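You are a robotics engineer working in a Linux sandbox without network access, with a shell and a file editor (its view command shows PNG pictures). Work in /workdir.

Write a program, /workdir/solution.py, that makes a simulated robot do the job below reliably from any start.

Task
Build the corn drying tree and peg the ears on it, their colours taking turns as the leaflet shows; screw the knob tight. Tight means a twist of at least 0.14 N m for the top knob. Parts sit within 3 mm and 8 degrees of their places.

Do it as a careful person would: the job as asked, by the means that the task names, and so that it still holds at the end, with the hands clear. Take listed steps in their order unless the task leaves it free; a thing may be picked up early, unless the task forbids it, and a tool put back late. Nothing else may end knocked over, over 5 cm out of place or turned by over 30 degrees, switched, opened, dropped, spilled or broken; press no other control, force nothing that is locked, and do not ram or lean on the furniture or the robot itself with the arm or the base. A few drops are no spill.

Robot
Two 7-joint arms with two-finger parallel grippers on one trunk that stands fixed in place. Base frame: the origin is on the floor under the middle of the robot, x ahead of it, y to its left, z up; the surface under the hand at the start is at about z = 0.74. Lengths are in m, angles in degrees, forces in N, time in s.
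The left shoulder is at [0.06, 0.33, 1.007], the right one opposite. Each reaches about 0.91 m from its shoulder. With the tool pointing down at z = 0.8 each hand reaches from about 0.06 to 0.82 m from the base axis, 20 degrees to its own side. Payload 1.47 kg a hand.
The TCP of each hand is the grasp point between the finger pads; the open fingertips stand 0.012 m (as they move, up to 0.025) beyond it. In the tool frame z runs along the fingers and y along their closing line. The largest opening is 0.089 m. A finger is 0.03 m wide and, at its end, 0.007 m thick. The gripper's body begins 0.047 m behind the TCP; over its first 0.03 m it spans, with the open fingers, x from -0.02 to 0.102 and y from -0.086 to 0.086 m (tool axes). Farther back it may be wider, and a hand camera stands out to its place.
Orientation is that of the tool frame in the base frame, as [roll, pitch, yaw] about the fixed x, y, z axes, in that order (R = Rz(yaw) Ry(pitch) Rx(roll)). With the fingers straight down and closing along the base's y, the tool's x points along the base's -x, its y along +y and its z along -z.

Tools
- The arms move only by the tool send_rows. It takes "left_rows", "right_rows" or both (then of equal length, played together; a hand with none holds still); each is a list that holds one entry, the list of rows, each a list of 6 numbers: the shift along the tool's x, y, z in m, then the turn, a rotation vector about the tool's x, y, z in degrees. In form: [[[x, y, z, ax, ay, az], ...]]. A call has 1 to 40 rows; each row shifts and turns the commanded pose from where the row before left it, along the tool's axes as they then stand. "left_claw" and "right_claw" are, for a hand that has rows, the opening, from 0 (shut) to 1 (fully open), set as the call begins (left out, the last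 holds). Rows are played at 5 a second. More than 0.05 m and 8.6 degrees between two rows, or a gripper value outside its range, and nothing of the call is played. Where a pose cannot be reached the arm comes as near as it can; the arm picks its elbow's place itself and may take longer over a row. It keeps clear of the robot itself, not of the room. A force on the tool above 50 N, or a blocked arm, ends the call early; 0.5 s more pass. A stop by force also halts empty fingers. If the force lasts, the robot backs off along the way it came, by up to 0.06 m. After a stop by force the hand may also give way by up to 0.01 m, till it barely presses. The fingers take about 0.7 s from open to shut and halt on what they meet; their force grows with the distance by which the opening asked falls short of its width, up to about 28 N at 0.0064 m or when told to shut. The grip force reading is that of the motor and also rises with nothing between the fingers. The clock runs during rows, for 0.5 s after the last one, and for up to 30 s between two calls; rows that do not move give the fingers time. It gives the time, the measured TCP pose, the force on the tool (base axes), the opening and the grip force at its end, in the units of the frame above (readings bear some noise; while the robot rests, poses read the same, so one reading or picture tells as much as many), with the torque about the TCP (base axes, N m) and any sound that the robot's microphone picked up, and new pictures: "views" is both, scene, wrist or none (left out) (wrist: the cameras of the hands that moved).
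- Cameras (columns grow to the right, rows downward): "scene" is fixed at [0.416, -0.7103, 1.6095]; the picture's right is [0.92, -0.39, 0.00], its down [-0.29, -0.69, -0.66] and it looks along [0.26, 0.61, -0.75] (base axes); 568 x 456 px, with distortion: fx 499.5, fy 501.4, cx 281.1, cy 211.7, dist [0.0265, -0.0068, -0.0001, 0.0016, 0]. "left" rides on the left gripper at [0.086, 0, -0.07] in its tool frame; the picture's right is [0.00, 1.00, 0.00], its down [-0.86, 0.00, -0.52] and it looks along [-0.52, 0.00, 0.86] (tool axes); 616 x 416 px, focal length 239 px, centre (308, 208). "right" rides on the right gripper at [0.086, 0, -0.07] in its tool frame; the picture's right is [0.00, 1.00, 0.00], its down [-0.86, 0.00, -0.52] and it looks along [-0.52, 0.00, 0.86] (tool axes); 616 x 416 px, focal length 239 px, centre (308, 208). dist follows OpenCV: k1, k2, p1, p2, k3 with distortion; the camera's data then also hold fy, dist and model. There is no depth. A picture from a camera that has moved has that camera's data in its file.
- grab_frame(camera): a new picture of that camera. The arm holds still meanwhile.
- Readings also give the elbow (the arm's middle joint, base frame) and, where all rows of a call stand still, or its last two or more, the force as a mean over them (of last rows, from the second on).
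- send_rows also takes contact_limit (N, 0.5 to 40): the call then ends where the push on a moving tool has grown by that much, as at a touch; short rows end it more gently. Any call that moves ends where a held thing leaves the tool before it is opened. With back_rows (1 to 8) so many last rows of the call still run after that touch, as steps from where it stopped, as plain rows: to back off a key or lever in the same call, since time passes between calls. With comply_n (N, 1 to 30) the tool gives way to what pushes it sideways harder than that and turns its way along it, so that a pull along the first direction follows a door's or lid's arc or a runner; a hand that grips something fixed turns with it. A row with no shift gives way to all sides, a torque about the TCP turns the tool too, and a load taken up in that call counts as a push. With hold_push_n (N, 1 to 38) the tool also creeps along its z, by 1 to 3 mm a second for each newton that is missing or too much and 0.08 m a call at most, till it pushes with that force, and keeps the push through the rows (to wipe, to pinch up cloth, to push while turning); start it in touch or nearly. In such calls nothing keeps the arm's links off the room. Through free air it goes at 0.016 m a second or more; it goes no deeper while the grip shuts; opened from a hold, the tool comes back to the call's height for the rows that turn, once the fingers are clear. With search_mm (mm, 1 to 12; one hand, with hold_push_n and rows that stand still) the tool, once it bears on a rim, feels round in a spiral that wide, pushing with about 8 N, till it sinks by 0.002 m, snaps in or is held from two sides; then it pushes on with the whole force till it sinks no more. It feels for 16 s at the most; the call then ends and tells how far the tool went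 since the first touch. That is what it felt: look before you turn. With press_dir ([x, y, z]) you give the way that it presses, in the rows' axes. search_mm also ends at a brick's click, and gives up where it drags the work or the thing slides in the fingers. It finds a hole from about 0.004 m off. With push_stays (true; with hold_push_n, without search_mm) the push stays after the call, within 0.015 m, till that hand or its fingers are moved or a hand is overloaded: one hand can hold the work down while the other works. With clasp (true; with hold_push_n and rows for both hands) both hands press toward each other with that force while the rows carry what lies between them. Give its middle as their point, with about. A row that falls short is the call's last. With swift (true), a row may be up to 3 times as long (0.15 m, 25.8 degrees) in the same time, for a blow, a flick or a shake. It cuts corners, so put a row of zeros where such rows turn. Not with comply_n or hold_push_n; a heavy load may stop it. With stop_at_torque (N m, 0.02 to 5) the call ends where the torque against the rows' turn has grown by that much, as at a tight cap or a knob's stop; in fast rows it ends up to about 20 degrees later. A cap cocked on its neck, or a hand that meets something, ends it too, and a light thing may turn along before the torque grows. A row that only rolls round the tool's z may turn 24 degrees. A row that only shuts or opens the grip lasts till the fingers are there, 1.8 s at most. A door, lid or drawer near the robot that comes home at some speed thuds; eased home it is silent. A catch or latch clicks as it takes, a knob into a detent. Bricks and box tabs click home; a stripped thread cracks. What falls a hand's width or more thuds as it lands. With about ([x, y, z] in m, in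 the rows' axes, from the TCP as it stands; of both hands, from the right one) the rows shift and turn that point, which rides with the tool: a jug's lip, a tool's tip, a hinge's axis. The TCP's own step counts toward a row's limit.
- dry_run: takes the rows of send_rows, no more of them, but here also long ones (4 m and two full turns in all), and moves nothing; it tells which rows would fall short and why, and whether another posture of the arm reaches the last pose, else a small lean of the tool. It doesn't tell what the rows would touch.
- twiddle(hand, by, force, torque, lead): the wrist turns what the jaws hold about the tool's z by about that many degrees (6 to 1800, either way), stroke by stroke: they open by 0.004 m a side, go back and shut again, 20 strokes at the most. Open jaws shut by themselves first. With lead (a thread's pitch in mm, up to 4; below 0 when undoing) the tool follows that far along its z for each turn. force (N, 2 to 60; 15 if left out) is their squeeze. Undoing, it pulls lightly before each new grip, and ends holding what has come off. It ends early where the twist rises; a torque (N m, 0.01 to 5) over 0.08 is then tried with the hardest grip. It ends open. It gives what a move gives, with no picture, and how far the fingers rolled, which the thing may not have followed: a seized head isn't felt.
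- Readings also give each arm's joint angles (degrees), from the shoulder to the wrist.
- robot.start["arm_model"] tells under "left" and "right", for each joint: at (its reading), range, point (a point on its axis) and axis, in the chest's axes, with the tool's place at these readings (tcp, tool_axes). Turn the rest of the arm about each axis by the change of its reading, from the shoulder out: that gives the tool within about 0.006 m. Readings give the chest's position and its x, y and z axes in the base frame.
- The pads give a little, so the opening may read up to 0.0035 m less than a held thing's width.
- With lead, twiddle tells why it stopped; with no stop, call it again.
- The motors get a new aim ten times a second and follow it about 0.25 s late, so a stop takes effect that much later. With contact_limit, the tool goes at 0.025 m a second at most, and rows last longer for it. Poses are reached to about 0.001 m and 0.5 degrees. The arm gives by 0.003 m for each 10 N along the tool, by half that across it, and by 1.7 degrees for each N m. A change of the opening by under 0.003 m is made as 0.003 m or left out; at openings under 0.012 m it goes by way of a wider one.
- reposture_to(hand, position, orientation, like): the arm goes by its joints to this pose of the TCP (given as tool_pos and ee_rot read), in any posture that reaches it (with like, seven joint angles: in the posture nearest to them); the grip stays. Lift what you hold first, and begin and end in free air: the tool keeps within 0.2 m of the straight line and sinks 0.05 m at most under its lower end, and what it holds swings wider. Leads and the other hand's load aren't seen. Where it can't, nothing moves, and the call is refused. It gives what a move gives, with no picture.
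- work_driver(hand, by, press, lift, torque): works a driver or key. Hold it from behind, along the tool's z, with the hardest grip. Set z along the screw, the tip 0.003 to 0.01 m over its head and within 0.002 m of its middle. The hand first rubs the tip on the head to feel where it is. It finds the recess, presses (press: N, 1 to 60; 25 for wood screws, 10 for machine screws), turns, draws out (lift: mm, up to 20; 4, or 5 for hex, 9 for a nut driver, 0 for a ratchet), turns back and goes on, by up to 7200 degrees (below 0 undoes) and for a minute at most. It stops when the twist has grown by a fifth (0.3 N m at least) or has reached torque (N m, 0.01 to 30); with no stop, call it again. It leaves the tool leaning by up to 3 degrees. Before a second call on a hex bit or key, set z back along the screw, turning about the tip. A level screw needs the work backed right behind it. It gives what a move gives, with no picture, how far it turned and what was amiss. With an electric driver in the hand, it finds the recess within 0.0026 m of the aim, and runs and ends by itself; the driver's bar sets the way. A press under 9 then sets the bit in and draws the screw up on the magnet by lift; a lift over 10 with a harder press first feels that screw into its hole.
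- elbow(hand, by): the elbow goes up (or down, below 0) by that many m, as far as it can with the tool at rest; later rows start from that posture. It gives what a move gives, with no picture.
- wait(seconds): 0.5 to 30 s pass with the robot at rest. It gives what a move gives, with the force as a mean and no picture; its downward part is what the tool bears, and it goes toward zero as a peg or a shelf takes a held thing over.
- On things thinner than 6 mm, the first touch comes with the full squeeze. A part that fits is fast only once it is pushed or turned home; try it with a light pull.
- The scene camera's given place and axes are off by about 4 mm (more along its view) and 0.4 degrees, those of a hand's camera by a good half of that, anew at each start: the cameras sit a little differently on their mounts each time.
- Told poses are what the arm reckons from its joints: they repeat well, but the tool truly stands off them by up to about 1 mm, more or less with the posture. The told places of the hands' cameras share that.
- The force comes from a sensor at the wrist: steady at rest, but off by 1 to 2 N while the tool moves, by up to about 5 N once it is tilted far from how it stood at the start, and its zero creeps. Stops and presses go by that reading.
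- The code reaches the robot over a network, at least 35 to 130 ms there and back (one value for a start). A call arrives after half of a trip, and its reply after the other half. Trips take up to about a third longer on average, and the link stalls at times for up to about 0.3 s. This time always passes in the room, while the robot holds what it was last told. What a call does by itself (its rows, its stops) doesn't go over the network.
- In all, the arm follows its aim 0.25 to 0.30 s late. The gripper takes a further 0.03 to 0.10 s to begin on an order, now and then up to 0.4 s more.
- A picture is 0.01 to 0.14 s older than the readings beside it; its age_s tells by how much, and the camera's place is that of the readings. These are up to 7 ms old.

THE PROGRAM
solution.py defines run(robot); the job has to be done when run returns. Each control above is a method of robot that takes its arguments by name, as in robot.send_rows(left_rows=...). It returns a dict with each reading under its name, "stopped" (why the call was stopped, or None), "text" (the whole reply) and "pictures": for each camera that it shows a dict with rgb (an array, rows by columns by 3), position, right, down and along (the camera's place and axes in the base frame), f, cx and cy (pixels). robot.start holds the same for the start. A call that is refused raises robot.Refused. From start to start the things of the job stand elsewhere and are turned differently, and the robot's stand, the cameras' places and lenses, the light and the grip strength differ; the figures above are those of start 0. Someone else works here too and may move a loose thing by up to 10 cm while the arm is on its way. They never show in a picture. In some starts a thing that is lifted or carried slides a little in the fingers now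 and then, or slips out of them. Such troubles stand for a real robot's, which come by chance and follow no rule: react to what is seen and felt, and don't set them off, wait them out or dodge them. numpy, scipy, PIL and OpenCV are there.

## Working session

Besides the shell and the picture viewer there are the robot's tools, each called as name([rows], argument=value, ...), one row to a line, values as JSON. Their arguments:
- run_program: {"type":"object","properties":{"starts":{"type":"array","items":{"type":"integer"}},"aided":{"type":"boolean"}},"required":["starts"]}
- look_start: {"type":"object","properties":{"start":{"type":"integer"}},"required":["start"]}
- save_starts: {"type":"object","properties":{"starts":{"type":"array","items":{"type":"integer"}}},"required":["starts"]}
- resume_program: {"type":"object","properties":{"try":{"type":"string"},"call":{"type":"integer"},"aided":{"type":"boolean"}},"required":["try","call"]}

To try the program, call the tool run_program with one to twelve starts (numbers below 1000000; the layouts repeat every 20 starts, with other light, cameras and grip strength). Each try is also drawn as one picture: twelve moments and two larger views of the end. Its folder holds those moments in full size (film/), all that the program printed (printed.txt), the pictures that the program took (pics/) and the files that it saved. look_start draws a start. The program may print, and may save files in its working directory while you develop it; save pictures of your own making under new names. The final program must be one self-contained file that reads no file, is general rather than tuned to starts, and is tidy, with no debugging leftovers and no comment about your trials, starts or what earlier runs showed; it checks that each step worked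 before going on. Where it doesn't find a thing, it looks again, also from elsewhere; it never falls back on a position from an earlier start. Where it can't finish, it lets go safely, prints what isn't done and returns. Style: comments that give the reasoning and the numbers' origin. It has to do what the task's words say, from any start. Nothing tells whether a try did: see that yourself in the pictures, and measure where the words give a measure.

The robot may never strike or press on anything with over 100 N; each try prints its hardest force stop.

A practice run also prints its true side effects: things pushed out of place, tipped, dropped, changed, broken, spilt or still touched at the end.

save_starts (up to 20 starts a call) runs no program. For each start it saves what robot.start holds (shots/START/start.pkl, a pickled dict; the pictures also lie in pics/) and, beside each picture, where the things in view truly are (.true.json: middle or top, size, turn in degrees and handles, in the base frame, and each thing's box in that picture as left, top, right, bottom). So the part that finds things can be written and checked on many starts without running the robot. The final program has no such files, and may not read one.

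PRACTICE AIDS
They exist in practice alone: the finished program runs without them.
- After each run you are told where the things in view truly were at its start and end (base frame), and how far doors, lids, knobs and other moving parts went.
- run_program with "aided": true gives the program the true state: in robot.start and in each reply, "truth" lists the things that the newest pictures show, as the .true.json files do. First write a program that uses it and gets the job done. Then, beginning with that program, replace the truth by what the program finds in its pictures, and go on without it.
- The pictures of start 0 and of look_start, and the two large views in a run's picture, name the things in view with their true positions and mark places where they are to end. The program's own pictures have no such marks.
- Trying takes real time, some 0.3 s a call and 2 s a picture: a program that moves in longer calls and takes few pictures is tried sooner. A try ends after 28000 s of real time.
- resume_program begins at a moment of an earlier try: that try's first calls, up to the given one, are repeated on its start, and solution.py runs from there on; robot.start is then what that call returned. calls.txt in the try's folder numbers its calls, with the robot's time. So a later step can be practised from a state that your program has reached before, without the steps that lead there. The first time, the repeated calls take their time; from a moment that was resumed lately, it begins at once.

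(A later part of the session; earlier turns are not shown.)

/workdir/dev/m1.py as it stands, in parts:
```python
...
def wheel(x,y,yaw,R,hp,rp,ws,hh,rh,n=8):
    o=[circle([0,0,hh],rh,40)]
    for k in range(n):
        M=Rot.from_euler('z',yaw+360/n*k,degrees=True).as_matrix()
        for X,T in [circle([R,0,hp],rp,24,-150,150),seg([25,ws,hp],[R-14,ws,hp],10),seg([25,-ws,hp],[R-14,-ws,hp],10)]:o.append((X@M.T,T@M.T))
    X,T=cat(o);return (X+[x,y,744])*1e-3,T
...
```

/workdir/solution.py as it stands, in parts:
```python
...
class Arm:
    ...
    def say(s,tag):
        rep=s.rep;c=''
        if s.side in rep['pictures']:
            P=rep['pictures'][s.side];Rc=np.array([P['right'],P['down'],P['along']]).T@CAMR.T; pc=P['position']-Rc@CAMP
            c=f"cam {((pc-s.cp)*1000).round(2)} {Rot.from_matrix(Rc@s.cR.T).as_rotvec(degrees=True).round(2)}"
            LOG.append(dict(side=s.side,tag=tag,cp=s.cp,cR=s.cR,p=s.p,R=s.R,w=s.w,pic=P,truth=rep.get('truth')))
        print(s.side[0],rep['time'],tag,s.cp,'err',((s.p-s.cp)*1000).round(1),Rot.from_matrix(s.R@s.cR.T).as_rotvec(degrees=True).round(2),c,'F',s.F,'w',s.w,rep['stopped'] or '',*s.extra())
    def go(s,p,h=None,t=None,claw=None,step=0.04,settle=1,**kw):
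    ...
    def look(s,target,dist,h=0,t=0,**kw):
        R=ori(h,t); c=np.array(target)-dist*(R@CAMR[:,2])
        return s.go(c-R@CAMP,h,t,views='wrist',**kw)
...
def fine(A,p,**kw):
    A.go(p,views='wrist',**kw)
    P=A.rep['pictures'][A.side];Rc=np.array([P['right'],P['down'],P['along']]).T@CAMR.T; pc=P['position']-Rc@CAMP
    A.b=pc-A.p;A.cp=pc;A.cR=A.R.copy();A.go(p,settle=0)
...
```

View /workdir/v/a.png

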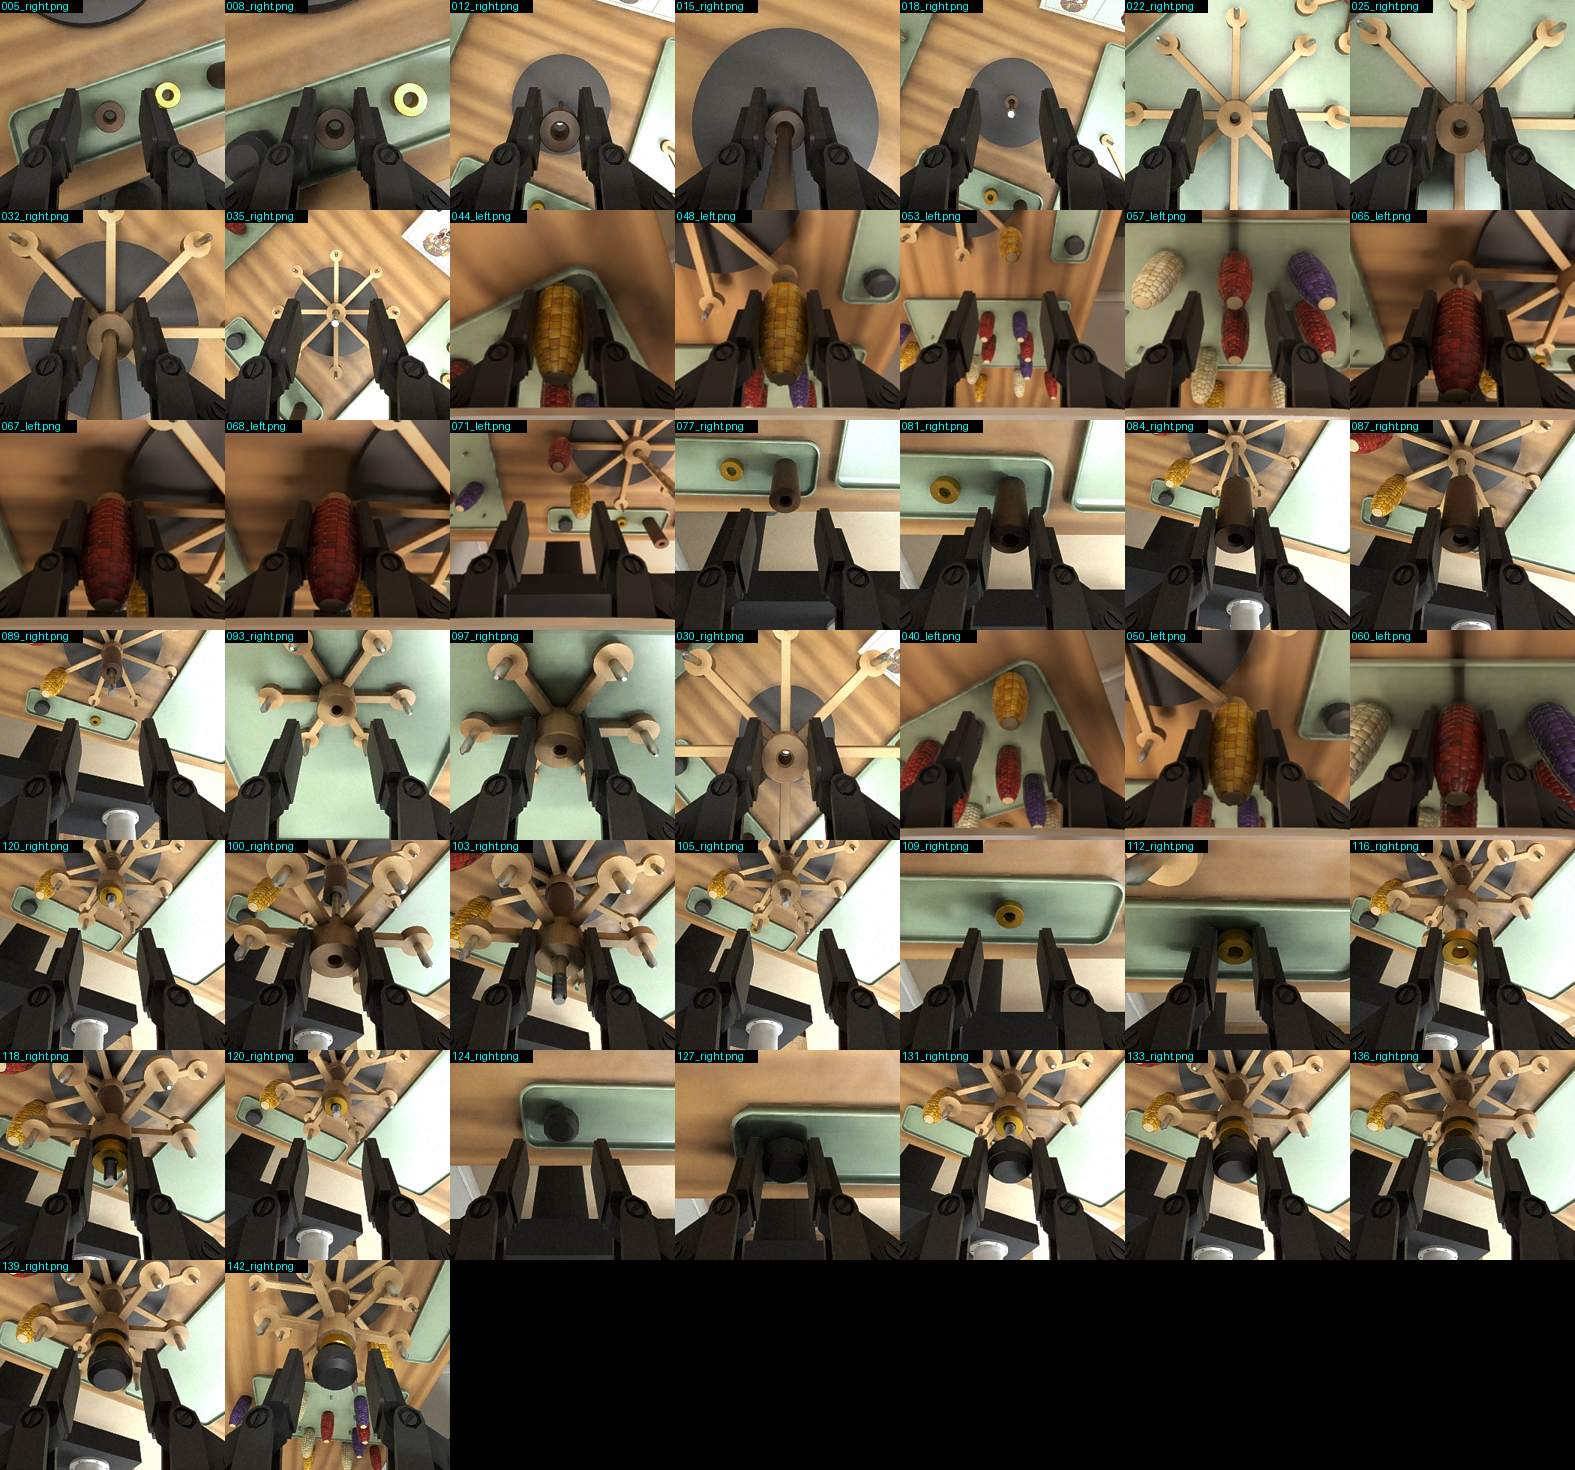

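```bash
cd /workdir && mkdir -p src
cat > src/10_head.py <<'E'
"""Builds the corn drying tree and pegs the ears on it, in the leaflet's order.

Leaflet: foot, short spacer, large wheel, 4 yellow and 4 red ears in turn, long
spacer, small wheel, washer, knob, 3 purple and 3 cream ears in turn.

The right hand stacks the parts on the rod, the left hand pegs the ears. Things
are found by laying their known outlines over the hand cameras' pictures. Each is
looked at again just before it is taken, in the fingers, and after it is let go.
Lengths are in m and angles in degrees, in the base frame unless said otherwise.
"""
import itertools
from dataclasses import dataclass, field, replace

import cv2
import numpy as np
from scipy import ndimage
from scipy.spatial.transform import Rotation

MM = 0.001
UP = np.array([0.0, 0.0, 1.0])

# ---------------------------------------------------------------------------
# The kit. Sizes are measured from calibrated hand camera pictures.
# ---------------------------------------------------------------------------
TABLE = 0.74                    # from the robot's description
TRAY = 4 * MM                   # a tray's floor over the table
# Turned shapes as (height, radius) in mm. A wheel's entry is its hub.
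PROFILES = {kind: np.array(points) * MM for kind, points in {
    "ear": [(0, 11.8), (3, 13.3), (8, 14.6), (14, 15.1), (22, 15.25), (32, 14.9),
            (42, 13.8), (50, 12.2), (57, 9.8), (63.5, 6.2)],
    "short spacer": [(0, 13), (20, 13)],
    "long spacer": [(0, 13), (60, 13)],
    "washer": [(0, 11.9), (10, 11.9)],
    "knob": [(0, 10), (7, 14.6), (20.5, 14.6), (25, 10)],
    "large wheel": [(0, 16), (26, 16)],
    "small wheel": [(0, 16), (26, 16)],
    "foot": [(0, 85), (8, 85)],
    "rod": [(17, 3.9), (171, 3.9), (174, 2.6)],
    "peg": [(0, 3), (16, 3), (20, 1.2)],
}.items()}
WHEELS = {"large wheel": (8, 98 * MM), "small wheel": (6, 58 * MM)}  # pegs, their circle
PAD_HEIGHT, PAD_RADIUS, SPOKE_HALF_WIDTH = 8 * MM, 11 * MM, 3.6 * MM
# Each part's underside over the table once stacked: the foot rises to 17 mm at
# the rod, and the parts' heights add up from there.
SEATS = {"short spacer": 17 * MM, "large wheel": 37 * MM, "long spacer": 63 * MM,
         "small wheel": 123 * MM, "washer": 149 * MM, "knob": 159 * MM}
ROD_TOP = TABLE + 174 * MM
EAR_COLOURS = {"large wheel": ("yellow", "red"), "small wheel": ("purple", "cream")}

# ---------------------------------------------------------------------------
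# The hand, in the tool frame (from the robot's description and its pictures).
# ---------------------------------------------------------------------------
FULL_OPENING = 0.0888
CAMERA_PLACE = np.array([0.0858, 0.0, -0.0707])
CAMERA_AXES = np.array([[0, 1, 0], [-0.856, 0, -0.517], [-0.517, 0, 0.856]]).T


class Trouble(Exception):
    """A step did not work out; it may be tried again after a fresh look."""


def unit(vector):
    return vector / np.maximum(np.linalg.norm(vector, axis=-1, keepdims=True), 1e-12)


def level(angle):
    """Level unit vector(s) at the given angle(s) from the base's x."""
    angle = np.radians(angle)
    return np.stack([np.cos(angle), np.sin(angle), np.zeros_like(angle)], axis=-1)


def bearing(vector):
    return float(np.degrees(np.arctan2(vector[1], vector[0])))


def wrap(angle, period=360.0):
    return (angle + period / 2) % period - period / 2


def turn(rotation_vector):
    return Rotation.from_rotvec(rotation_vector, degrees=True).as_matrix()


def at_height(point, z):
    return np.array([point[0], point[1], z])


def apart(a, b):
    """Distance seen from above."""
    return float(np.hypot(a[0] - b[0], a[1] - b[1]))


def tool_axes(heading, tilt):
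    """Tool frame with a level closing line. The camera stands out toward `heading`;
    a positive `tilt` points the fingers that way and brings the camera over them."""
    return turn([0, 0, heading]) @ turn([0, -tilt, 0]) @ np.diag([1.0, -1.0, -1.0])


def finger_advance(opening):
    """The fingers swing on 55 mm links, so they stand farther out as they close."""
    sideways = 35.5 * MM - (FULL_OPENING - opening) / 2
    return np.sqrt((55 * MM) ** 2 - sideways ** 2) - 42 * MM


def finger_drop(tilt):
    """Lowest finger corner under the TCP: tips 25 mm beyond it, 30 mm wide."""
    tilt = np.radians(tilt)
    return 25 * MM * np.cos(tilt) + 15 * MM * abs(np.sin(tilt))


def hand_boxes(opening):
    """The hand as boxes [box, low or high, xyz]; the first two are the fingers."""
    y, z = opening / 2 / MM, finger_advance(opening) / MM
    paired = [((-15.5, y, z - 30), (15.5, y + 9, z + 12)),      # finger
              ((-19, y - 1, -55), (19, y + 14, z - 29)),        # its pivot
              ((-8, y + 14, -55), (8, y + 24, z - 33)),         # outer link, as steps
              ((-8, y + 24, -60), (8, y + 35, z - 40)),
              ((-8, y + 35, -80), (8, y + 50, z - 47))]
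    boxes = []
    for low, high in paired:
        boxes += [(low, high), ((low[0], -high[1], low[2]), (high[0], -low[1], high[2]))]
    boxes += [((-28, -54, -150), (28, 54, -46)),                # housing
              ((-62, -20, -135), (-28, 20, -72)),               # box on its back
              ((70, -18, -102), (113, 18, -56)),                # camera
              ((28, -8, -150), (80, 8, -88)),                   # camera strut
              ((-50, -50, -260), (50, 50, -150))]               # wrist
    return np.array(boxes) * MM


@dataclass(eq=False)
class Thing:
    """A part and its pose: `base` is the middle of its underside, `axis` its own up."""
    kind: str
    base: np.ndarray
    axis: np.ndarray = field(default_factory=UP.copy)
    yaw: float = 0.0            # bearing of a wheel's first spoke
    colour: str = ""            # of an ear
    score: float = 0.0          # how well the pictures bear it out, 0 to 1

    @property
    def name(self):
        return f"{self.colour} {self.kind}".strip()

    @property
    def height(self):
        return PROFILES[self.kind][-1, 0]

    @property
    def radius(self):
        return PROFILES[self.kind][:, 1].max()

    @property
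    def middle(self):
        return self.base + self.axis * self.height / 2

    @property
    def lean(self):
        return float(np.degrees(np.arccos(np.clip(self.axis[2], -1, 1))))

    def spokes(self):
        """A wheel's spoke directions."""
        count = WHEELS[self.kind][0]
        flat = level(self.yaw + np.arange(count) * 360 / count)
        return unit(flat - np.outer(flat @ self.axis, self.axis))

    def pads(self):
        """Where ears stand on a wheel."""
        return self.base + PAD_HEIGHT * self.axis + WHEELS[self.kind][1] * self.spokes()

    def moved(self, shift, rotation=np.eye(3), about=None):
        about = self.base if about is None else about
        return replace(self, base=about + shift + rotation @ (self.base - about),
                       axis=rotation @ self.axis, yaw=bearing(rotation @ level(self.yaw)))

    def spheres(self):
        """Rows of (x, y, z, radius) that fill the thing, for keeping the hand clear."""
        heights, radii = PROFILES[self.kind].T
        first = min(heights[0] + 0.6 * radii[0], self.height / 2)
        last = max(self.height - 0.6 * radii[-1], self.height / 2)
        along = np.linspace(first, last, 2 + int((last - first) / (7 * MM)))
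        rows = [np.c_[self.base + np.outer(along, self.axis), np.interp(along, heights, radii)]]
        if self.kind in WHEELS:
            for rise, radius in ((-6 * MM, PAD_RADIUS), (9 * MM, 4 * MM), (16 * MM, 4 * MM)):
                pads = self.pads() + rise * self.axis
                rows.append(np.c_[pads, np.full(len(pads), radius)])
        return np.vstack(rows)


E
cat > src/20_view.py <<'E'
# ---------------------------------------------------------------------------
# Pictures and outlines
# ---------------------------------------------------------------------------
class View:
    """One hand camera picture. `mount` is the camera's offset from its given place
    (shift and rotation vector in the tool frame), shared by all its pictures."""

    def __init__(self, picture, opening, mount):
        axes = np.array([picture["right"], picture["down"], picture["along"]]).T
        self.tool_axes = Rotation.from_matrix(axes @ CAMERA_AXES.T).as_matrix()
        self.tool_place = np.array(picture["position"]) - self.tool_axes @ CAMERA_PLACE
        self.opening, self.mount, self.focal = opening, mount, picture["f"]
        self.centre = np.array([picture["cx"], picture["cy"]]) - 0.5  # to pixel middles
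        # Logarithms make steps alike in light and shade; the 16 keeps grain in the
        # dark from counting. Hue counts double: it parts things better than light.
        rgb = cv2.GaussianBlur(np.asarray(picture["rgb"], np.float32), (0, 0), 0.7)
        red, green, blue = np.moveaxis(np.log(rgb + 16), 2, 0)
        self.tones = np.dstack([(red + green) / 2, 2 * (red - green), 1.5 * (green - blue)])
        self.clear = self._beside_hand()

    def pose(self):
        return (self.tool_place + self.tool_axes @ (CAMERA_PLACE + self.mount[:3]),
                self.tool_axes @ turn(self.mount[3:]) @ CAMERA_AXES)

    @property
    def eye(self):
        return self.pose()[0]

    def project(self, points):
        eye, axes = self.pose()
        local = (points - eye) @ axes
        return self.centre + self.focal * local[..., :2] / np.maximum(local[..., 2:], 5 * MM)

    def from_tool(self, points):
        return self.tool_place + points @ self.tool_axes.T

    def _blank(self, mask, points, margin):
        hull = cv2.convexHull(self.project(points).round().astype(np.int32))
        cv2.fillConvexPoly(mask, hull, 0)
        cv2.polylines(mask, [hull], True, 0, 2 * margin)

    def _beside_hand(self):
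        mask = np.zeros(self.tones.shape[:2], np.float32)
        mask[3:-3, 3:-3] = 1
        for low, high in hand_boxes(self.opening)[:11]:     # fingers, links, housing
            corners = np.array(list(itertools.product(*zip(low, high))))
            corners[:, 2] = np.maximum(corners[:, 2], -70 * MM)  # the rest is out of sight
            self._blank(mask, self.from_tool(corners), 2)
        return mask

    def clear_of(self, things):
        """1 where neither the hand nor one of the things is in the picture."""
        mask = self.clear.copy()
        for thing in things:
            self._blank(mask, contour(thing, self.eye, 32), 2)
        return mask


def sample(image, pixels):
    """Image values at pixel places of any shape; 0 outside the image."""
    flat = np.clip(pixels, -1e4, 1e4).astype(np.float32).reshape(-1, 2)
    padded = np.zeros((len(flat) // 256 + 1, 256, 2), np.float32)   # remap wants a 2-D map
    padded.reshape(-1, 2)[:len(flat)] = flat
    values = cv2.remap(image, padded, None, cv2.INTER_LINEAR)
    channels = image.shape[2:]
    return values.reshape(-1, *channels)[:len(flat)].reshape(*pixels.shape[:-1], *channels)


def contour(thing, eye, count):
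    """Evenly spread points on a turned shape that form its outline from `eye`."""
    heights, radii = PROFILES[thing.kind].T
    sight = eye - thing.base
    eye_height = sight @ thing.axis
    toward = sight - eye_height * thing.axis + [1e-7, 0, 0]
    eye_radius = np.linalg.norm(toward)
    toward /= eye_radius
    # On each cone of the profile the line of sight grazes at one angle round the
    # axis; between two cones the outline runs along their common rim.
    slopes = np.diff(radii) / np.diff(heights)
    grazing = (radii[:-1] + slopes * (eye_height - heights[:-1])) / eye_radius
    angles = np.r_[0.0 if eye_height > heights[0] else np.pi,
                   np.arccos(np.clip(grazing, -1, 1)),
                   np.pi if eye_height > heights[-1] else 0.0]
    arcs = np.linspace(angles[:-1], angles[1:], 17, axis=1).ravel()
    rims = np.repeat(np.arange(len(heights)), 17)
    on_outline = np.flatnonzero((arcs > 1e-6) & (arcs < np.pi - 1e-6))
    keep = slice(on_outline[0] - 1, on_outline[-1] + 2)
    arcs, rims = np.r_[arcs[keep], -arcs[keep][::-1]], np.r_[rims[keep], rims[keep][::-1]]
    points = (thing.base + np.outer(heights[rims], thing.axis)
              + np.outer(radii[rims] * np.cos(arcs), toward)
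              + np.outer(radii[rims] * np.sin(arcs), np.cross(thing.axis, toward)))
    run = np.r_[0, np.cumsum(np.linalg.norm(np.diff(unit(points - eye), axis=0), axis=1))]
    wanted = (np.arange(count) + 0.5) / count * run[-1]
    return np.column_stack([np.interp(wanted, run, column) for column in points.T])


def closed(points):
    """A closed line as rows of (point, direction)."""
    return np.stack([points, unit(np.roll(points, -1, 0) - np.roll(points, 1, 0))], axis=1)


def straight(start, end, count):
    points = np.linspace(start, end, count)
    return np.stack([points, np.broadcast_to(unit(points[-1] - points[0]), points.shape)], axis=1)


def circle(centre, axis, radius, count):
    first = unit(np.cross(axis, [0.3, 0.9, 0.1]))
    angles = np.arange(count) * 2 * np.pi / count
    return closed(centre + radius * (np.outer(np.cos(angles), first)
                                     + np.outer(np.sin(angles), np.cross(axis, first))))


def wheel_edges(wheel):
    """Edges of the upper faces of a wheel's spokes and pads."""
    reach = WHEELS[wheel.kind][1]
    pad = circle(np.array([reach, 0, PAD_HEIGHT]), UP, PAD_RADIUS, 20)
    pieces = [pad[pad[:, 0, 0] > reach - 0.85 * PAD_RADIUS]]
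    for y in (-SPOKE_HALF_WIDTH, SPOKE_HALF_WIDTH):
        pieces.append(straight([20 * MM, y, PAD_HEIGHT], [reach - 13 * MM, y, PAD_HEIGHT],
                               round((reach - 33 * MM) / (4 * MM))))
    arm = np.vstack(pieces)
    spokes = wheel.spokes()
    frames = np.stack([spokes, np.cross(wheel.axis, spokes),
                       np.broadcast_to(wheel.axis, spokes.shape)], axis=1)
    edges = (arm[None] @ frames[:, None]).reshape(-1, 2, 3)
    edges[:, 0] += wheel.base
    return edges


def finger_edges(view):
    """The fingers' straight outline edges (measured in mm with the jaws open)."""
    pieces = []
    for side in (1, -1):
        for start, end, count in (((11, 0, 10.4), (-11, 0, 10.4), 14),       # pad's end
                                  ((-14.3, 0, 6), (-14.3, 0, -22), 20),      # pad's far side
                                  ((15, 2.5, 10.5), (15, 6, 10.5), 8),       # tip
                                  ((15, 7.75, 7), (15, 7.75, -4), 12),       # back, thin part
                                  ((15, 8.7, -10), (15, 8.7, -26), 16)):     # back, thick part
            ends = np.array([start, end]) * MM + [0, view.opening / 2, finger_advance(view.opening)]
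            pieces.append(straight(*view.from_tool(ends * [1, side, 1]), count))
    return np.vstack(pieces)


def edges_of(thing, view):
    """The edges by which a thing is placed exactly."""
    if thing.kind in WHEELS:
        return wheel_edges(thing)
    if thing.kind == "foot":
        return np.vstack([closed(contour(thing, view.eye, 120)),
                          closed(contour(replace(thing, kind="rod"), view.eye, 60))])
    top = circle(thing.base + thing.height * thing.axis, thing.axis,
                 PROFILES[thing.kind][-1, 1], 20)
    return np.vstack([closed(contour(thing, view.eye, 72)), top])


def to_pixels(view, edges):
    """Pixel places and unit normals of edge points."""
    pixels = view.project(edges[..., 0, :])
    along = unit(view.project(edges[..., 0, :] + 0.1 * MM * edges[..., 1, :]) - pixels)
    return pixels, along[..., ::-1] * [1, -1]


def nearest_steps(view, pixels, normals, reach):
    """Offset (pixels) and height of the clearest tone step along each normal."""
    offsets = np.arange(-reach - 1.5, reach + 1.51, 0.5)
    tones = sample(view.tones, pixels[:, None] + normals[:, None] * offsets[:, None])
    steps, offsets = np.linalg.norm(tones[:, 4:] - tones[:, :-4], axis=2), offsets[3:-3]
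    before, here, after = steps[:, :-2], steps[:, 1:-1], steps[:, 2:]
    peaks = here * (here >= before) * (here > after)
    best = np.argmax(peaks * np.exp(-0.5 * (offsets / reach) ** 2), axis=1)
    before, here, after, peak = (values[np.arange(len(best)), best]
                                 for values in (before, here, after, peaks))
    between = 0.25 * (before - after) / np.minimum(before - 2 * here + after, -1e-6)
    return offsets[best] + np.clip(between, -0.25, 0.25), peak


def refine(sightings, spread, reaches):
    """Finds the small changes that lay model edges on the pictures' tone steps.

    `sightings(change)` lists (view, edges, mask); `spread` is each change's likely
    size; `reaches` are the search ranges in pixels, coarse to fine. Returns the
    change and the share of the visible edge points that then lie on a step."""
    spread = np.asarray(spread, float)
    scaled = np.zeros(len(spread))

    def places(values):
        return np.vstack([view.project(edges[:, 0]) for view, edges, _ in sightings(values * spread)])

    for reach in reaches:
        found = []
        for view, edges, mask in sightings(scaled * spread):
            pixels, normals = to_pixels(view, edges)
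            found.append((pixels, normals, *nearest_steps(view, pixels, normals, reach),
                          sample(mask, pixels) > 0.99))
        pixels, normals, offsets, steps, visible = (np.concatenate(part) for part in zip(*found))
        slopes = np.column_stack([((places(scaled + nudge) - pixels) * normals).sum(1) / 0.01
                                  for nudge in np.eye(len(spread)) * 0.01])
        trust = visible * np.clip(steps / 0.12 - 0.25, 0, 1)    # grain makes steps of 0.03
        update = np.zeros(len(spread))
        for _ in range(5):      # reweighted least squares, so that stray steps lose their say
            weights = trust / (1 + ((offsets - slopes @ update) / (0.3 * reach)) ** 2)
            update = np.linalg.solve(slopes.T * weights @ slopes + np.eye(len(spread)),
                                     slopes.T * weights @ offsets - scaled)
        scaled = scaled + update
    on_step = (trust > 0.25) & (np.abs(offsets - slopes @ update) < 1.0)
    return scaled * spread, on_step.sum() / max(visible.sum(), 30)


E
cat > src/40_arm.py <<'E'
# ---------------------------------------------------------------------------
# Arms
# ---------------------------------------------------------------------------
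# Link lengths from robot.start["arm_model"]: shoulder to elbow, elbow to wrist,
# and the wrist's distance from the tool's axis and behind the TCP.
UPPER_ARM, FOREARM, WRIST_ASIDE, WRIST_BEHIND = 0.2977, 0.3512, 0.076, 0.247
STILL = [0.0] * 6


class Arm:
    """One arm with its hand and camera. Poses are (place, heading, tilt)."""

    def __init__(self, robot, side):
        self.robot, self.side = robot, side
        self.sign = 1 if side == "left" else -1
        self.shoulder = (np.array(robot.start["chest position"])
                         + robot.start["arm_model"][side]["point"][0])
        self.mount = np.zeros(6)
        self.bias = np.zeros(3)     # from the told TCP to the one that the pictures go by
        self.view = None
        self._read(robot.start)
        self.aim, self.aim_axes = self.place, self.axes

    def _read(self, reply):
        told = np.array(reply[f"{self.side}_tool_pos"])
        self.reply = reply
        self.axes = Rotation.from_euler("xyz", reply[f"{self.side}_ee_rot"], degrees=True).as_matrix()
        self.force = np.array(reply[f"{self.side}_force"])
        self.torque = np.array(reply[f"{self.side}_torque"])
        self.opening = reply[f"{self.side}_gripper_width"]
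        self.joints = np.array(reply[f"{self.side}_joint angles"])
        if self.side in reply["pictures"]:
            self.view = View(reply["pictures"][self.side], self.opening, self.mount)
            self.bias = self.view.tool_place - told
        self.place = told + self.bias
        self.tilt = float(np.degrees(np.arctan2(self.axes[2, 0], -self.axes[2, 2])))
        # The last joint tells which full turn the heading is in, so that later
        # turns go the way round on which that joint has room.
        rough = self.outward(self.place) + self.sign * self.joints[6]
        self.heading = rough + wrap(bearing(self.axes[:, 1]) + 90 - rough)

    def outward(self, place):
        return bearing(place - self.shoulder)

    def posture(self, place, heading, tilt):
        """With the elbow up: the wrist's distance from the shoulder, its bend, and
        the last joint's turn from its middle."""
        axes = tool_axes(heading, tilt)
        fingers = axes[:, 2]
        forearm = level(self.outward(place))
        for _ in range(4):
            aside = unit(forearm - (forearm @ fingers) * fingers)
            wrist = place - WRIST_BEHIND * fingers - WRIST_ASIDE * aside - self.shoulder
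            span = np.linalg.norm(wrist)
            cosine = (span ** 2 + FOREARM ** 2 - UPPER_ARM ** 2) / (2 * span * FOREARM)
            # The forearm's roll axis lies 0.222 rad under the line from elbow to wrist.
            pitch = np.arcsin(wrist[2] / span) - np.arccos(min(cosine, 1.0)) - 0.222
            forearm = np.cos(pitch) * level(bearing(wrist)) + np.sin(pitch) * UP
        return (span, np.degrees(np.arccos(np.clip(forearm @ fingers, -1, 1))),
                bearing(aside @ axes))

    def reaches(self, place, heading, tilt):
        """The arm stretches to 0.649 m, the last joint turns 175 degrees either way,
        and a wrist that passes through straight may come out flipped."""
        span, bend, roll = self.posture(place, heading, tilt)
        return 0.17 < span < 0.636 and bend > 20 and abs(roll) < 150

    def play(self, rows, opening=None, look=False, **options):
        """Plays rows; returns whether they ran to their end."""
        stopped = None
        for first in range(0, len(rows), 40):
            batch = [[float(value) for value in row] for row in rows[first:first + 40]]
            call = {f"{self.side}_rows": [batch], **options}
            if opening is not None:
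                call[f"{self.side}_claw"] = float(np.clip(opening / FULL_OPENING, 0, 1))
            if look and first + 40 >= len(rows):
                call["views"] = "wrist"
            self._read(self.robot.send_rows(**call))
            for row in batch:
                self.aim = self.aim + self.aim_axes @ row[:3]
                self.aim_axes = self.aim_axes @ turn(row[3:])
            stopped = self.reply["stopped"]
            if stopped:
                break
        # Rows count from the commanded pose, which the tool misses by some 0.4 mm
        # at random. So the reckoned aim is only eased toward the reading, unless
        # the robot has set it anew at a stop.
        miss = Rotation.from_matrix(self.axes @ self.aim_axes.T).as_rotvec(degrees=True)
        short = np.linalg.norm(self.place - self.aim) > 4 * MM or np.linalg.norm(miss) > 2.5
        share = 1.0 if stopped or short else 0.3
        self.aim = self.aim + share * (self.place - self.aim)
        self.aim_axes = turn(share * miss) @ self.aim_axes
        return not (stopped or short)

    def rows_through(self, poses, step):
        """Straight legs through the poses, with a pause at each corner so that the
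        lagging arm doesn't cut it."""
        rows, place, axes = [], self.aim, self.aim_axes
        start = np.r_[place, self.heading, self.tilt]
        for pose in poses:
            end = np.r_[pose]
            count = 1 + int(max(np.linalg.norm((end - start)[:3]) / step,
                                np.linalg.norm((end - start)[3:]) / 7.8))
            if rows and count > 1:
                rows.append(STILL)
            for values in np.linspace(start, end, count + 1)[1:]:
                next_axes = tool_axes(*values[3:])
                rows.append([*(values[:3] - place) @ axes,
                             *Rotation.from_matrix(axes.T @ next_axes).as_rotvec(degrees=True)])
                place, axes = values[:3], next_axes
            start = end
        return rows

    def move(self, *poses, step=0.04, **options):
        if not self.play(self.rows_through(poses, step) + [STILL], **options):
            raise Trouble(f"the {self.side} hand did not get there: "
                          f"{self.reply['stopped'] or 'it fell short'}")

    def feel_to(self, place, heading, tilt, limit, **options):
        """Goes slowly and stops at a push of `limit` N; returns whether it got there."""
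        return self.play(self.rows_through([(place, heading, tilt)], 5 * MM),
                         contact_limit=limit, **options)

    def set_opening(self, opening, look=False):
        self.play([STILL], opening, look)

    def command(self, control, **arguments):
        """One of the robot's own routines, after which rows count from where it ended."""
        self._read(getattr(self.robot, control)(hand=self.side, **arguments))
        self.aim, self.aim_axes = self.place, self.axes


E
cat > dev/hook.py <<'E'


# ---- dev logging ----
import pickle as _pk, sys as _sys, time as _tm
np.set_printoptions(precision=4, suppress=True, linewidth=200)
_LOG = []; _TR = open('trace.txt', 'w'); _T0 = _tm.time()
_read0 = Arm._read
def _who():
    f = _sys._getframe(2); n = []
    while f:
        if f.f_code.co_filename.endswith('solution.py') and f.f_code.co_name not in ('run', 'play', '<lambda>', '_read1'): n.append(f.f_code.co_name)
        f = f.f_back
    return '/'.join(n[::-1][-4:])
def _read1(s, reply):
    _read0(s, reply); who = _who(); pic = reply['pictures'].get(s.side); tag = ''
    if pic is not None:
        tag = 'PIC%d' % len(_LOG); s.view.index = len(_LOG)
        _LOG.append(dict(side=s.side, who=who, pic={k: v for k, v in pic.items() if k != 'rgb'}, opening=s.opening, mount=s.mount, time=reply['time'], truth=reply.get('truth'), fits=[]))
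    extra = [l[:110] for l in reply['text'].split('\n') if not l.startswith(('time', 'left_', 'right_', 'chest', 'left joints', 'right joints'))]
    _TR.write(f"{reply['time']} {s.side[0]} {who} {(s.place*1000).round(1)} h{s.heading:.0f} t{s.tilt:.0f} w{s.opening*1000:.1f} F{s.force} Tz{s.torque[2]} q{s.joints.round().astype(int).tolist()} {tag} {' | '.join(extra)}\n"); _TR.flush()
Arm._read = _read1
_print0 = print
def print(*a, **k):
    _print0(*a, **k); _print0('##', *a, file=_TR)
if 'settle' in globals():
    _settle0 = settle
    def settle(thing, views, *a, **k):
        r = _settle0(thing, views, *a, **k)
        if hasattr(views[-1], 'index'):
            _LOG[views[-1].index]['fits'].append((vars(thing).copy(), vars(r).copy()))
        _TR.write(f"      fit {_sys._getframe(1).f_code.co_name} {r.name} {(r.base*1000).round(1)} d{((r.base-thing.base)*1000).round(1)} ax{np.degrees(r.axis[:2]).round(1)} yaw{r.yaw:.1f} s{r.score:.2f} n{len(views)}\n")
        return r
_run0 = run
def run(robot):
    try: _run0(robot)
    finally:
        _pk.dump(_LOG, open('log.pkl', 'wb')); print('real', round(_tm.time() - _T0), 'cpu', round(_tm.process_time()), 'pics', len(_LOG)); _TR.flush()
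E
cat > dev/e5.py <<'E'
def run(robot):
    L,R=Arm(robot,'left'),Arm(robot,'right')
    foot=np.array([t for t in robot.start['truth'] if 'foot' in t['name']][0]['centre'])
    P=lambda *a:np.array(a)
    for p,h,t in [((0.52,0.22,1.02),-90,0),((0.66,0.30,1.02),0,15),((0.53,0.33,1.02),0,0)]:
        L.move((P(*p),h,t),look=True)
    L.move((P(0.36,0.36,1.03),0,0))
    for p,h,t in [((0.52,-0.22,1.02),90,0),((0.66,-0.30,1.02),0,15),((0.53,-0.05,1.02),0,0)]:
        R.move((P(*p),h,t),look=True)
    for A in (R,L):
        for dh in (-55*A.sign,55*A.sign):
            h=A.outward(foot)+dh
            for back in np.arange(0,0.3,0.01):
                p=at_height(foot,0.96)-back*level(A.outward(foot))
                if A.reaches(p,h,10):break
            A.move((p,h,10),look=True);print(A.side,back,np.round(A.posture(p,h,10),3),A.joints)
        if A is R and foot[1]<-0.17:
            h=A.heading
            A.move((at_height(foot,0.96),h,0),opening=0.04);A.feel_to(at_height(foot,0.885),h,0,3);A.play([STILL]*3);A.set_opening(0)
            for k in range(4):A.move((A.aim+[0,0,0.002],h,0));A.play([STILL]*3);print(A.force,A.opening,A.reply['truth'][0])
            A.move((A.aim+[-0.08,0.065,0],h,0),step=0.01,look=True);print(A.force,A.reply['truth'][0])
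            A.move((A.aim-[0,0,0.008],h,0),step=0.002);A.set_opening(FULL_OPENING);A.move((at_height(A.aim,0.97),h,0))
        A.move((P(0.36,0.36*A.sign,1.03),0,0))
E
cat src/10_head.py src/20_view.py src/40_arm.py dev/e5.py dev/hook.py > solution.py; python3 -c "
exec(open('solution.py').read().split('# ---- dev')[0])
import pickle
class Rb: start=pickle.load(open('shots/0/start.pkl','rb'))
for s in('left','right'):
    A=Arm(Rb,s);print(A.heading,A.tilt,A.posture(A.place,A.heading,A.tilt),A.joints,len(A.rows_through([(np.array([.5,.2,1]),0,10)],.04)))
"
```

```text
-179.99999999999997 0.0 (np.float64(0.43860121358577775), np.float64(76.90975689962596), -156.991355701937) [  39.5  -15.7  -14.3  118.2   -3.9   77.  -153.4] 24
180.10000000000002 0.0 (np.float64(0.4248961125371618), np.float64(81.56442165340428), 148.2273204643704) [  60.5  -25.3  -22.4  121.3   -9.5   82.5 -138.8] 24
```

run_program(starts=[29,36,23,27], aided=true)

```text
start 29: the program crashed; ended at 45 s after 22 calls; force stops 0; side effects: tree base is still touched; picture: runs/006_start29/film.png
truly, at the start (base frame, m): drying tree foot middle [0.682, -0.176, 0.827], turned -150.0 degrees; short spacer middle [0.438, -0.109, 0.754], turned -86.0 degrees; large peg wheel middle [0.537, -0.471, 0.758], turned -94.0 degrees; yellow corn ear middle [0.725, 0.186, 0.776], turned -90.0 degrees; red corn ear middle [0.45, 0.194, 0.776], turned -11.0 degrees; yellow corn ear middle [0.732, 0.067, 0.776], turned -20.0 degrees; red corn ear middle [0.475, 0.275, 0.772], turned 24.0 degrees; yellow corn ear middle [0.465, 0.054, 0.776], turned -90.0 degrees; red corn ear middle [0.599, 0.094, 0.776], turned -32.0 degrees; yellow corn ear middle [0.589, 0.258, 0.772], turned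 40.0 degrees; red corn ear middle [0.609, 0.036, 0.776], turned 64.0 degrees; long spacer middle [0.446, -0.222, 0.774], turned -86.0 degrees; small peg wheel middle [0.719, -0.485, 0.758], turned -94.0 degrees; purple corn ear middle [0.784, 0.173, 0.772], turned -122.0 degrees; cream corn ear middle [0.611, 0.155, 0.776], turned 104.0 degrees; purple corn ear middle [0.47, 0.154, 0.776], turned -129.0 degrees
truly, at the end (base frame, m): drying tree foot middle [0.611, -0.118, 0.829], turned -124.0 degrees; short spacer middle [0.438, -0.109, 0.754], turned -86.0 degrees; large peg wheel middle [0.537, -0.471, 0.758], turned -94.0 degrees; yellow corn ear middle [0.725, 0.186, 0.776], turned -90.0 degrees; red corn ear middle [0.45, 0.194, 0.776], turned -11.0 degrees; yellow corn ear middle [0.732, 0.067, 0.776], turned -20.0 degrees; red corn ear middle [0.475, 0.275, 0.772], turned 24.0 degrees; yellow corn ear middle [0.465, 0.054, 0.776], turned -90.0 degrees; red corn ear middle [0.599, 0.094, 0.776], turned -32.0 degrees; yellow corn ear middle [0.589, 0.258, 0.772], turned 40.0 degrees; red corn ear middle [0.609, 0.036, 0.776], turned 64.0 degrees; long spacer middle [0.446, -0.222, 0.774], turned -86.0 degrees; small peg wheel middle [0.719, -0.485, 0.758], turned -94.0 degrees; purple corn ear middle [0.784, 0.173, 0.772], turned -122.0 degrees; cream corn ear middle [0.611, 0.155, 0.776], turned 104.0 degrees; purple corn ear middle [0.47, 0.154, 0.776], turned -129.0 degrees
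right 0.0 [ 0.574 66.095 61.201] [ 149.3  -49.5 -112.2   76.6  -39.3   74.2  -35.3]
right 0.0 [  0.574  66.095 -61.201] [ 164.4  -39.  -131.7   76.7  -38.8   74.1   76.1]
[-2.7 -1.5 -1.6] 0.0081 {'name': 'drying tree foot', 'centre': [0.682, -0.176, 0.827], 'size': [0.17, 0.17, 0.174], 'yaw': -150.0, 'tilt': 0, 'foot_top_z': [0.74, 0.914]}
[-2.7 -1.4 -6.4] 0.0081 {'name': 'drying tree foot', 'centre': [0.682, -0.176, 0.827], 'size': [0.17, 0.17, 0.174], 'yaw': -150.0, 'tilt': 0, 'foot_top_z': [0.74, 0.914]}
[ -2.6  -1.3 -11.2] 0.0081 {'name': 'drying tree foot', 'centre': [0.682, -0.176, 0.827], 'size': [0.17, 0.17, 0.174], 'yaw': -150.0, 'tilt': 0, 'foot_top_z': [0.74, 0.914]}
[ -0.5  -1.8 -16.4] 0.0081 {'name': 'drying tree foot', 'centre': [0.682, -0.176, 0.827], 'size': [0.17, 0.17, 0.174], 'yaw': -150.0, 'tilt': 0, 'foot_top_z': [0.74, 0.914]}
real 46 cpu 1 pics 11
Traceback (most recent call last):
  File "solution.py", line 587, in run
    try: _run0(robot)
         ~~~~~^^^^^^^
  File "solution.py", line 550, in run
    A.move((A.aim+[-0.08,0.065,0],h,0),step=0.01,look=True);print(A.force,A.reply['truth'][0])
    ~~~~~~^^^^^^^^^^^^^^^^^^^^^^^^^^^^^^^^^^^^^^^^^^^^^^^^^
  File "solution.py", line 513, in move
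    raise Trouble(f"the {self.side} hand did not get there: "
<run_path>.Trouble: the right hand did not get there: it fell short

start 36: the program ran to its end; ended at 41 s after 13 calls; force stops 0; side effects: none; picture: runs/006_start36/film.png
truly, at the start (base frame, m): drying tree foot middle [0.73, -0.081, 0.827], turned -29.0 degrees; short spacer middle [0.499, -0.055, 0.754], turned -83.0 degrees; large peg wheel middle [0.588, -0.36, 0.758], turned -90.0 degrees; yellow corn ear middle [0.774, 0.36, 0.772], turned -152.0 degrees; red corn ear middle [0.558, 0.287, 0.776], turned -146.0 degrees; yellow corn ear middle [0.83, 0.29, 0.772], turned -25.0 degrees; red corn ear middle [0.454, 0.169, 0.772], turned -43.0 degrees; yellow corn ear middle [0.515, 0.154, 0.776], turned -90.0 degrees; red corn ear middle [0.76, 0.297, 0.776], turned -138.0 degrees; yellow corn ear middle [0.71, 0.286, 0.776], turned -90.0 degrees; red corn ear middle [0.683, 0.157, 0.776], turned -92.0 degrees; long spacer middle [0.513, -0.167, 0.774], turned -83.0 degrees; small peg wheel middle [0.77, -0.36, 0.758], turned -90.0 degrees; purple corn ear middle [0.834, 0.361, 0.772], turned 94.0 degrees; cream corn ear middle [0.644, 0.386, 0.772], turned -157.0 degrees; purple corn ear middle [0.549, 0.382, 0.772], turned 82.0 degrees
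truly, at the end (base frame, m): drying tree foot middle [0.73, -0.081, 0.827], turned -29.0 degrees; short spacer middle [0.499, -0.055, 0.754], turned -83.0 degrees; large peg wheel middle [0.588, -0.36, 0.758], turned -90.0 degrees; red corn ear middle [0.558, 0.287, 0.776], turned -146.0 degrees; yellow corn ear middle [0.83, 0.29, 0.772], turned -25.0 degrees; red corn ear middle [0.454, 0.169, 0.772], turned -43.0 degrees; yellow corn ear middle [0.515, 0.154, 0.776], turned -90.0 degrees; yellow corn ear middle [0.71, 0.286, 0.776], turned -90.0 degrees; red corn ear middle [0.683, 0.157, 0.776], turned -92.0 degrees; long spacer middle [0.513, -0.167, 0.774], turned -83.0 degrees; small peg wheel middle [0.77, -0.36, 0.758], turned -90.0 degrees; purple corn ear middle [0.834, 0.361, 0.772], turned 94.0 degrees; cream corn ear middle [0.498, 0.29, 0.776], turned -36.0 degrees; purple corn ear middle [0.58, 0.154, 0.776], turned -90.0 degrees; cream corn ear middle [0.747, 0.134, 0.776], turned 115.0 degrees; brass collar middle [0.506, -0.11, 0.749], turned -83.0 degrees
right 0.01 [ 0.634 78.271 59.14 ] [ 32.3  53.3 -35.4  45.9  37.1  83.2 -68.6]
right 0.01 [  0.634  78.271 -59.14 ] [ 45.2  59.4 -57.8  45.9  39.9  83.8  42.7]
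left 0.08 [  0.635  78.635 -59.085] [ 42.3  53.7 -33.5  44.5  35.6  83.3 -67.9]
left 0.08 [ 0.635 78.635 59.085] [ 54.6  58.7 -53.7  44.9  36.7  83.3  43.8]
real 36 cpu 1 pics 12

start 23: the program ran to its end; ended at 44 s after 13 calls; force stops 0; side effects: none; picture: runs/006_start23/film.png
truly, at the start (base frame, m): drying tree foot middle [0.502, 0.069, 0.827], turned -70.0 degrees; short spacer middle [0.304, 0.066, 0.754], turned -91.0 degrees; large peg wheel middle [0.388, -0.26, 0.758], turned -90.0 degrees; yellow corn ear middle [0.586, 0.401, 0.776], turned -37.0 degrees; red corn ear middle [0.312, 0.477, 0.772], turned -66.0 degrees; yellow corn ear middle [0.596, 0.459, 0.772], turned 56.0 degrees; red corn ear middle [0.337, 0.396, 0.776], turned 115.0 degrees; yellow corn ear middle [0.315, 0.254, 0.776], turned -90.0 degrees; red corn ear middle [0.445, 0.32, 0.776], turned -90.0 degrees; yellow corn ear middle [0.5, 0.465, 0.772], turned 93.0 degrees; red corn ear middle [0.365, 0.227, 0.776], turned -157.0 degrees; long spacer middle [0.301, -0.047, 0.774], turned -91.0 degrees; small peg wheel middle [0.57, -0.26, 0.758], turned -90.0 degrees; purple corn ear middle [0.554, 0.293, 0.776], turned 121.0 degrees; cream corn ear middle [0.445, 0.386, 0.776], turned -90.0 degrees; purple corn ear middle [0.398, 0.343, 0.776], turned -72.0 degrees
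truly, at the end (base frame, m): drying tree foot middle [0.431, 0.109, 0.827], turned -68.0 degrees; short spacer middle [0.304, 0.066, 0.754], turned -91.0 degrees; large peg wheel middle [0.388, -0.26, 0.758], turned -90.0 degrees; yellow corn ear middle [0.586, 0.401, 0.776], turned -37.0 degrees; red corn ear middle [0.312, 0.477, 0.772], turned -66.0 degrees; yellow corn ear middle [0.596, 0.459, 0.772], turned 56.0 degrees; red corn ear middle [0.337, 0.396, 0.776], turned 115.0 degrees; yellow corn ear middle [0.315, 0.254, 0.776], turned -90.0 degrees; red corn ear middle [0.445, 0.32, 0.776], turned -90.0 degrees; yellow corn ear middle [0.5, 0.465, 0.772], turned 93.0 degrees; red corn ear middle [0.365, 0.227, 0.776], turned -157.0 degrees; long spacer middle [0.301, -0.047, 0.774], turned -91.0 degrees; small peg wheel middle [0.57, -0.26, 0.758], turned -90.0 degrees; purple corn ear middle [0.554, 0.293, 0.776], turned 121.0 degrees; cream corn ear middle [0.445, 0.386, 0.776], turned -90.0 degrees; purple corn ear middle [0.398, 0.343, 0.776], turned -72.0 degrees
right 0.0 [ 0.532 61.402 62.195] [ 27.5  21.   13.9  93.1   4.1  61.1 -58.6]
right 0.0 [  0.532  61.402 -62.195] [47.2 20.6 -2.4 93.  -9.  61.5 62. ]
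left 0.0 [  0.456  56.324 -63.612] [ 16.    4.9  11.7 114.1   9.1  55.9 -62.7]
left 0.0 [ 0.456 56.324 63.612] [ 22.7   5.1  11.4 113.7 -11.4  56.8  64.3]
real 38 cpu 1 pics 12

start 27: the program ran to its end; ended at 45 s after 13 calls; force stops 0; side effects: none; picture: runs/006_start27/film.png
truly, at the start (base frame, m): drying tree foot middle [0.562, 0.094, 0.827], turned 175.0 degrees; short spacer middle [0.403, 0.034, 0.754], turned -96.0 degrees; large peg wheel middle [0.488, -0.26, 0.758], turned -90.0 degrees; yellow corn ear middle [0.734, 0.461, 0.772], turned 164.0 degrees; red corn ear middle [0.428, 0.337, 0.776], turned 166.0 degrees; yellow corn ear middle [0.638, 0.337, 0.776], turned 99.0 degrees; red corn ear middle [0.383, 0.457, 0.772], turned -7.0 degrees; yellow corn ear middle [0.415, 0.254, 0.776], turned -90.0 degrees; red corn ear middle [0.545, 0.32, 0.776], turned -90.0 degrees; yellow corn ear middle [0.602, 0.41, 0.776], turned -59.0 degrees; red corn ear middle [0.674, 0.23, 0.776], turned 38.0 degrees; long spacer middle [0.391, -0.079, 0.774], turned -96.0 degrees; small peg wheel middle [0.67, -0.26, 0.758], turned -90.0 degrees; purple corn ear middle [0.687, 0.369, 0.776], turned 88.0 degrees; cream corn ear middle [0.595, 0.49, 0.772], turned -74.0 degrees; purple corn ear middle [0.481, 0.466, 0.772], turned 116.0 degrees
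truly, at the end (base frame, m): drying tree foot middle [0.562, 0.094, 0.827], turned 175.0 degrees; short spacer middle [0.403, 0.034, 0.754], turned -96.0 degrees; large peg wheel middle [0.488, -0.26, 0.758], turned -90.0 degrees; red corn ear middle [0.428, 0.337, 0.776], turned 166.0 degrees; yellow corn ear middle [0.638, 0.337, 0.776], turned 99.0 degrees; yellow corn ear middle [0.415, 0.254, 0.776], turned -90.0 degrees; red corn ear middle [0.545, 0.32, 0.776], turned -90.0 degrees; red corn ear middle [0.674, 0.23, 0.776], turned 38.0 degrees; long spacer middle [0.391, -0.079, 0.774], turned -96.0 degrees; small peg wheel middle [0.67, -0.26, 0.758], turned -90.0 degrees; cream corn ear middle [0.517, 0.382, 0.776], turned 57.0 degrees; purple corn ear middle [0.48, 0.254, 0.776], turned -90.0 degrees; cream corn ear middle [0.61, 0.254, 0.776], turned -90.0 degrees; brass collar middle [0.397, -0.022, 0.749], turned -96.0 degrees; top knob middle [0.41, 0.09, 0.756], turned -96.0 degrees; corn ear tray middle [0.545, 0.32, 0.748], turned -90.0 degrees
right 0.0 [ 0.589 68.264 60.79 ] [ 30.2  34.5  10.6  72.5   2.4  68.1 -57.2]
right 0.0 [  0.589  68.264 -60.79 ] [ 51.   34.2 -11.8  73.1  -1.9  67.5  57.1]
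left 0.0 [  0.494  58.412 -62.952] [  8.4  13.   15.  104.3   6.2  57.9 -60.6]
left 0.0 [ 0.494 58.412 62.952] [ 23.7  12.5   5.  104.3 -11.3  58.3  64. ]
real 38 cpu 1 pics 12
```

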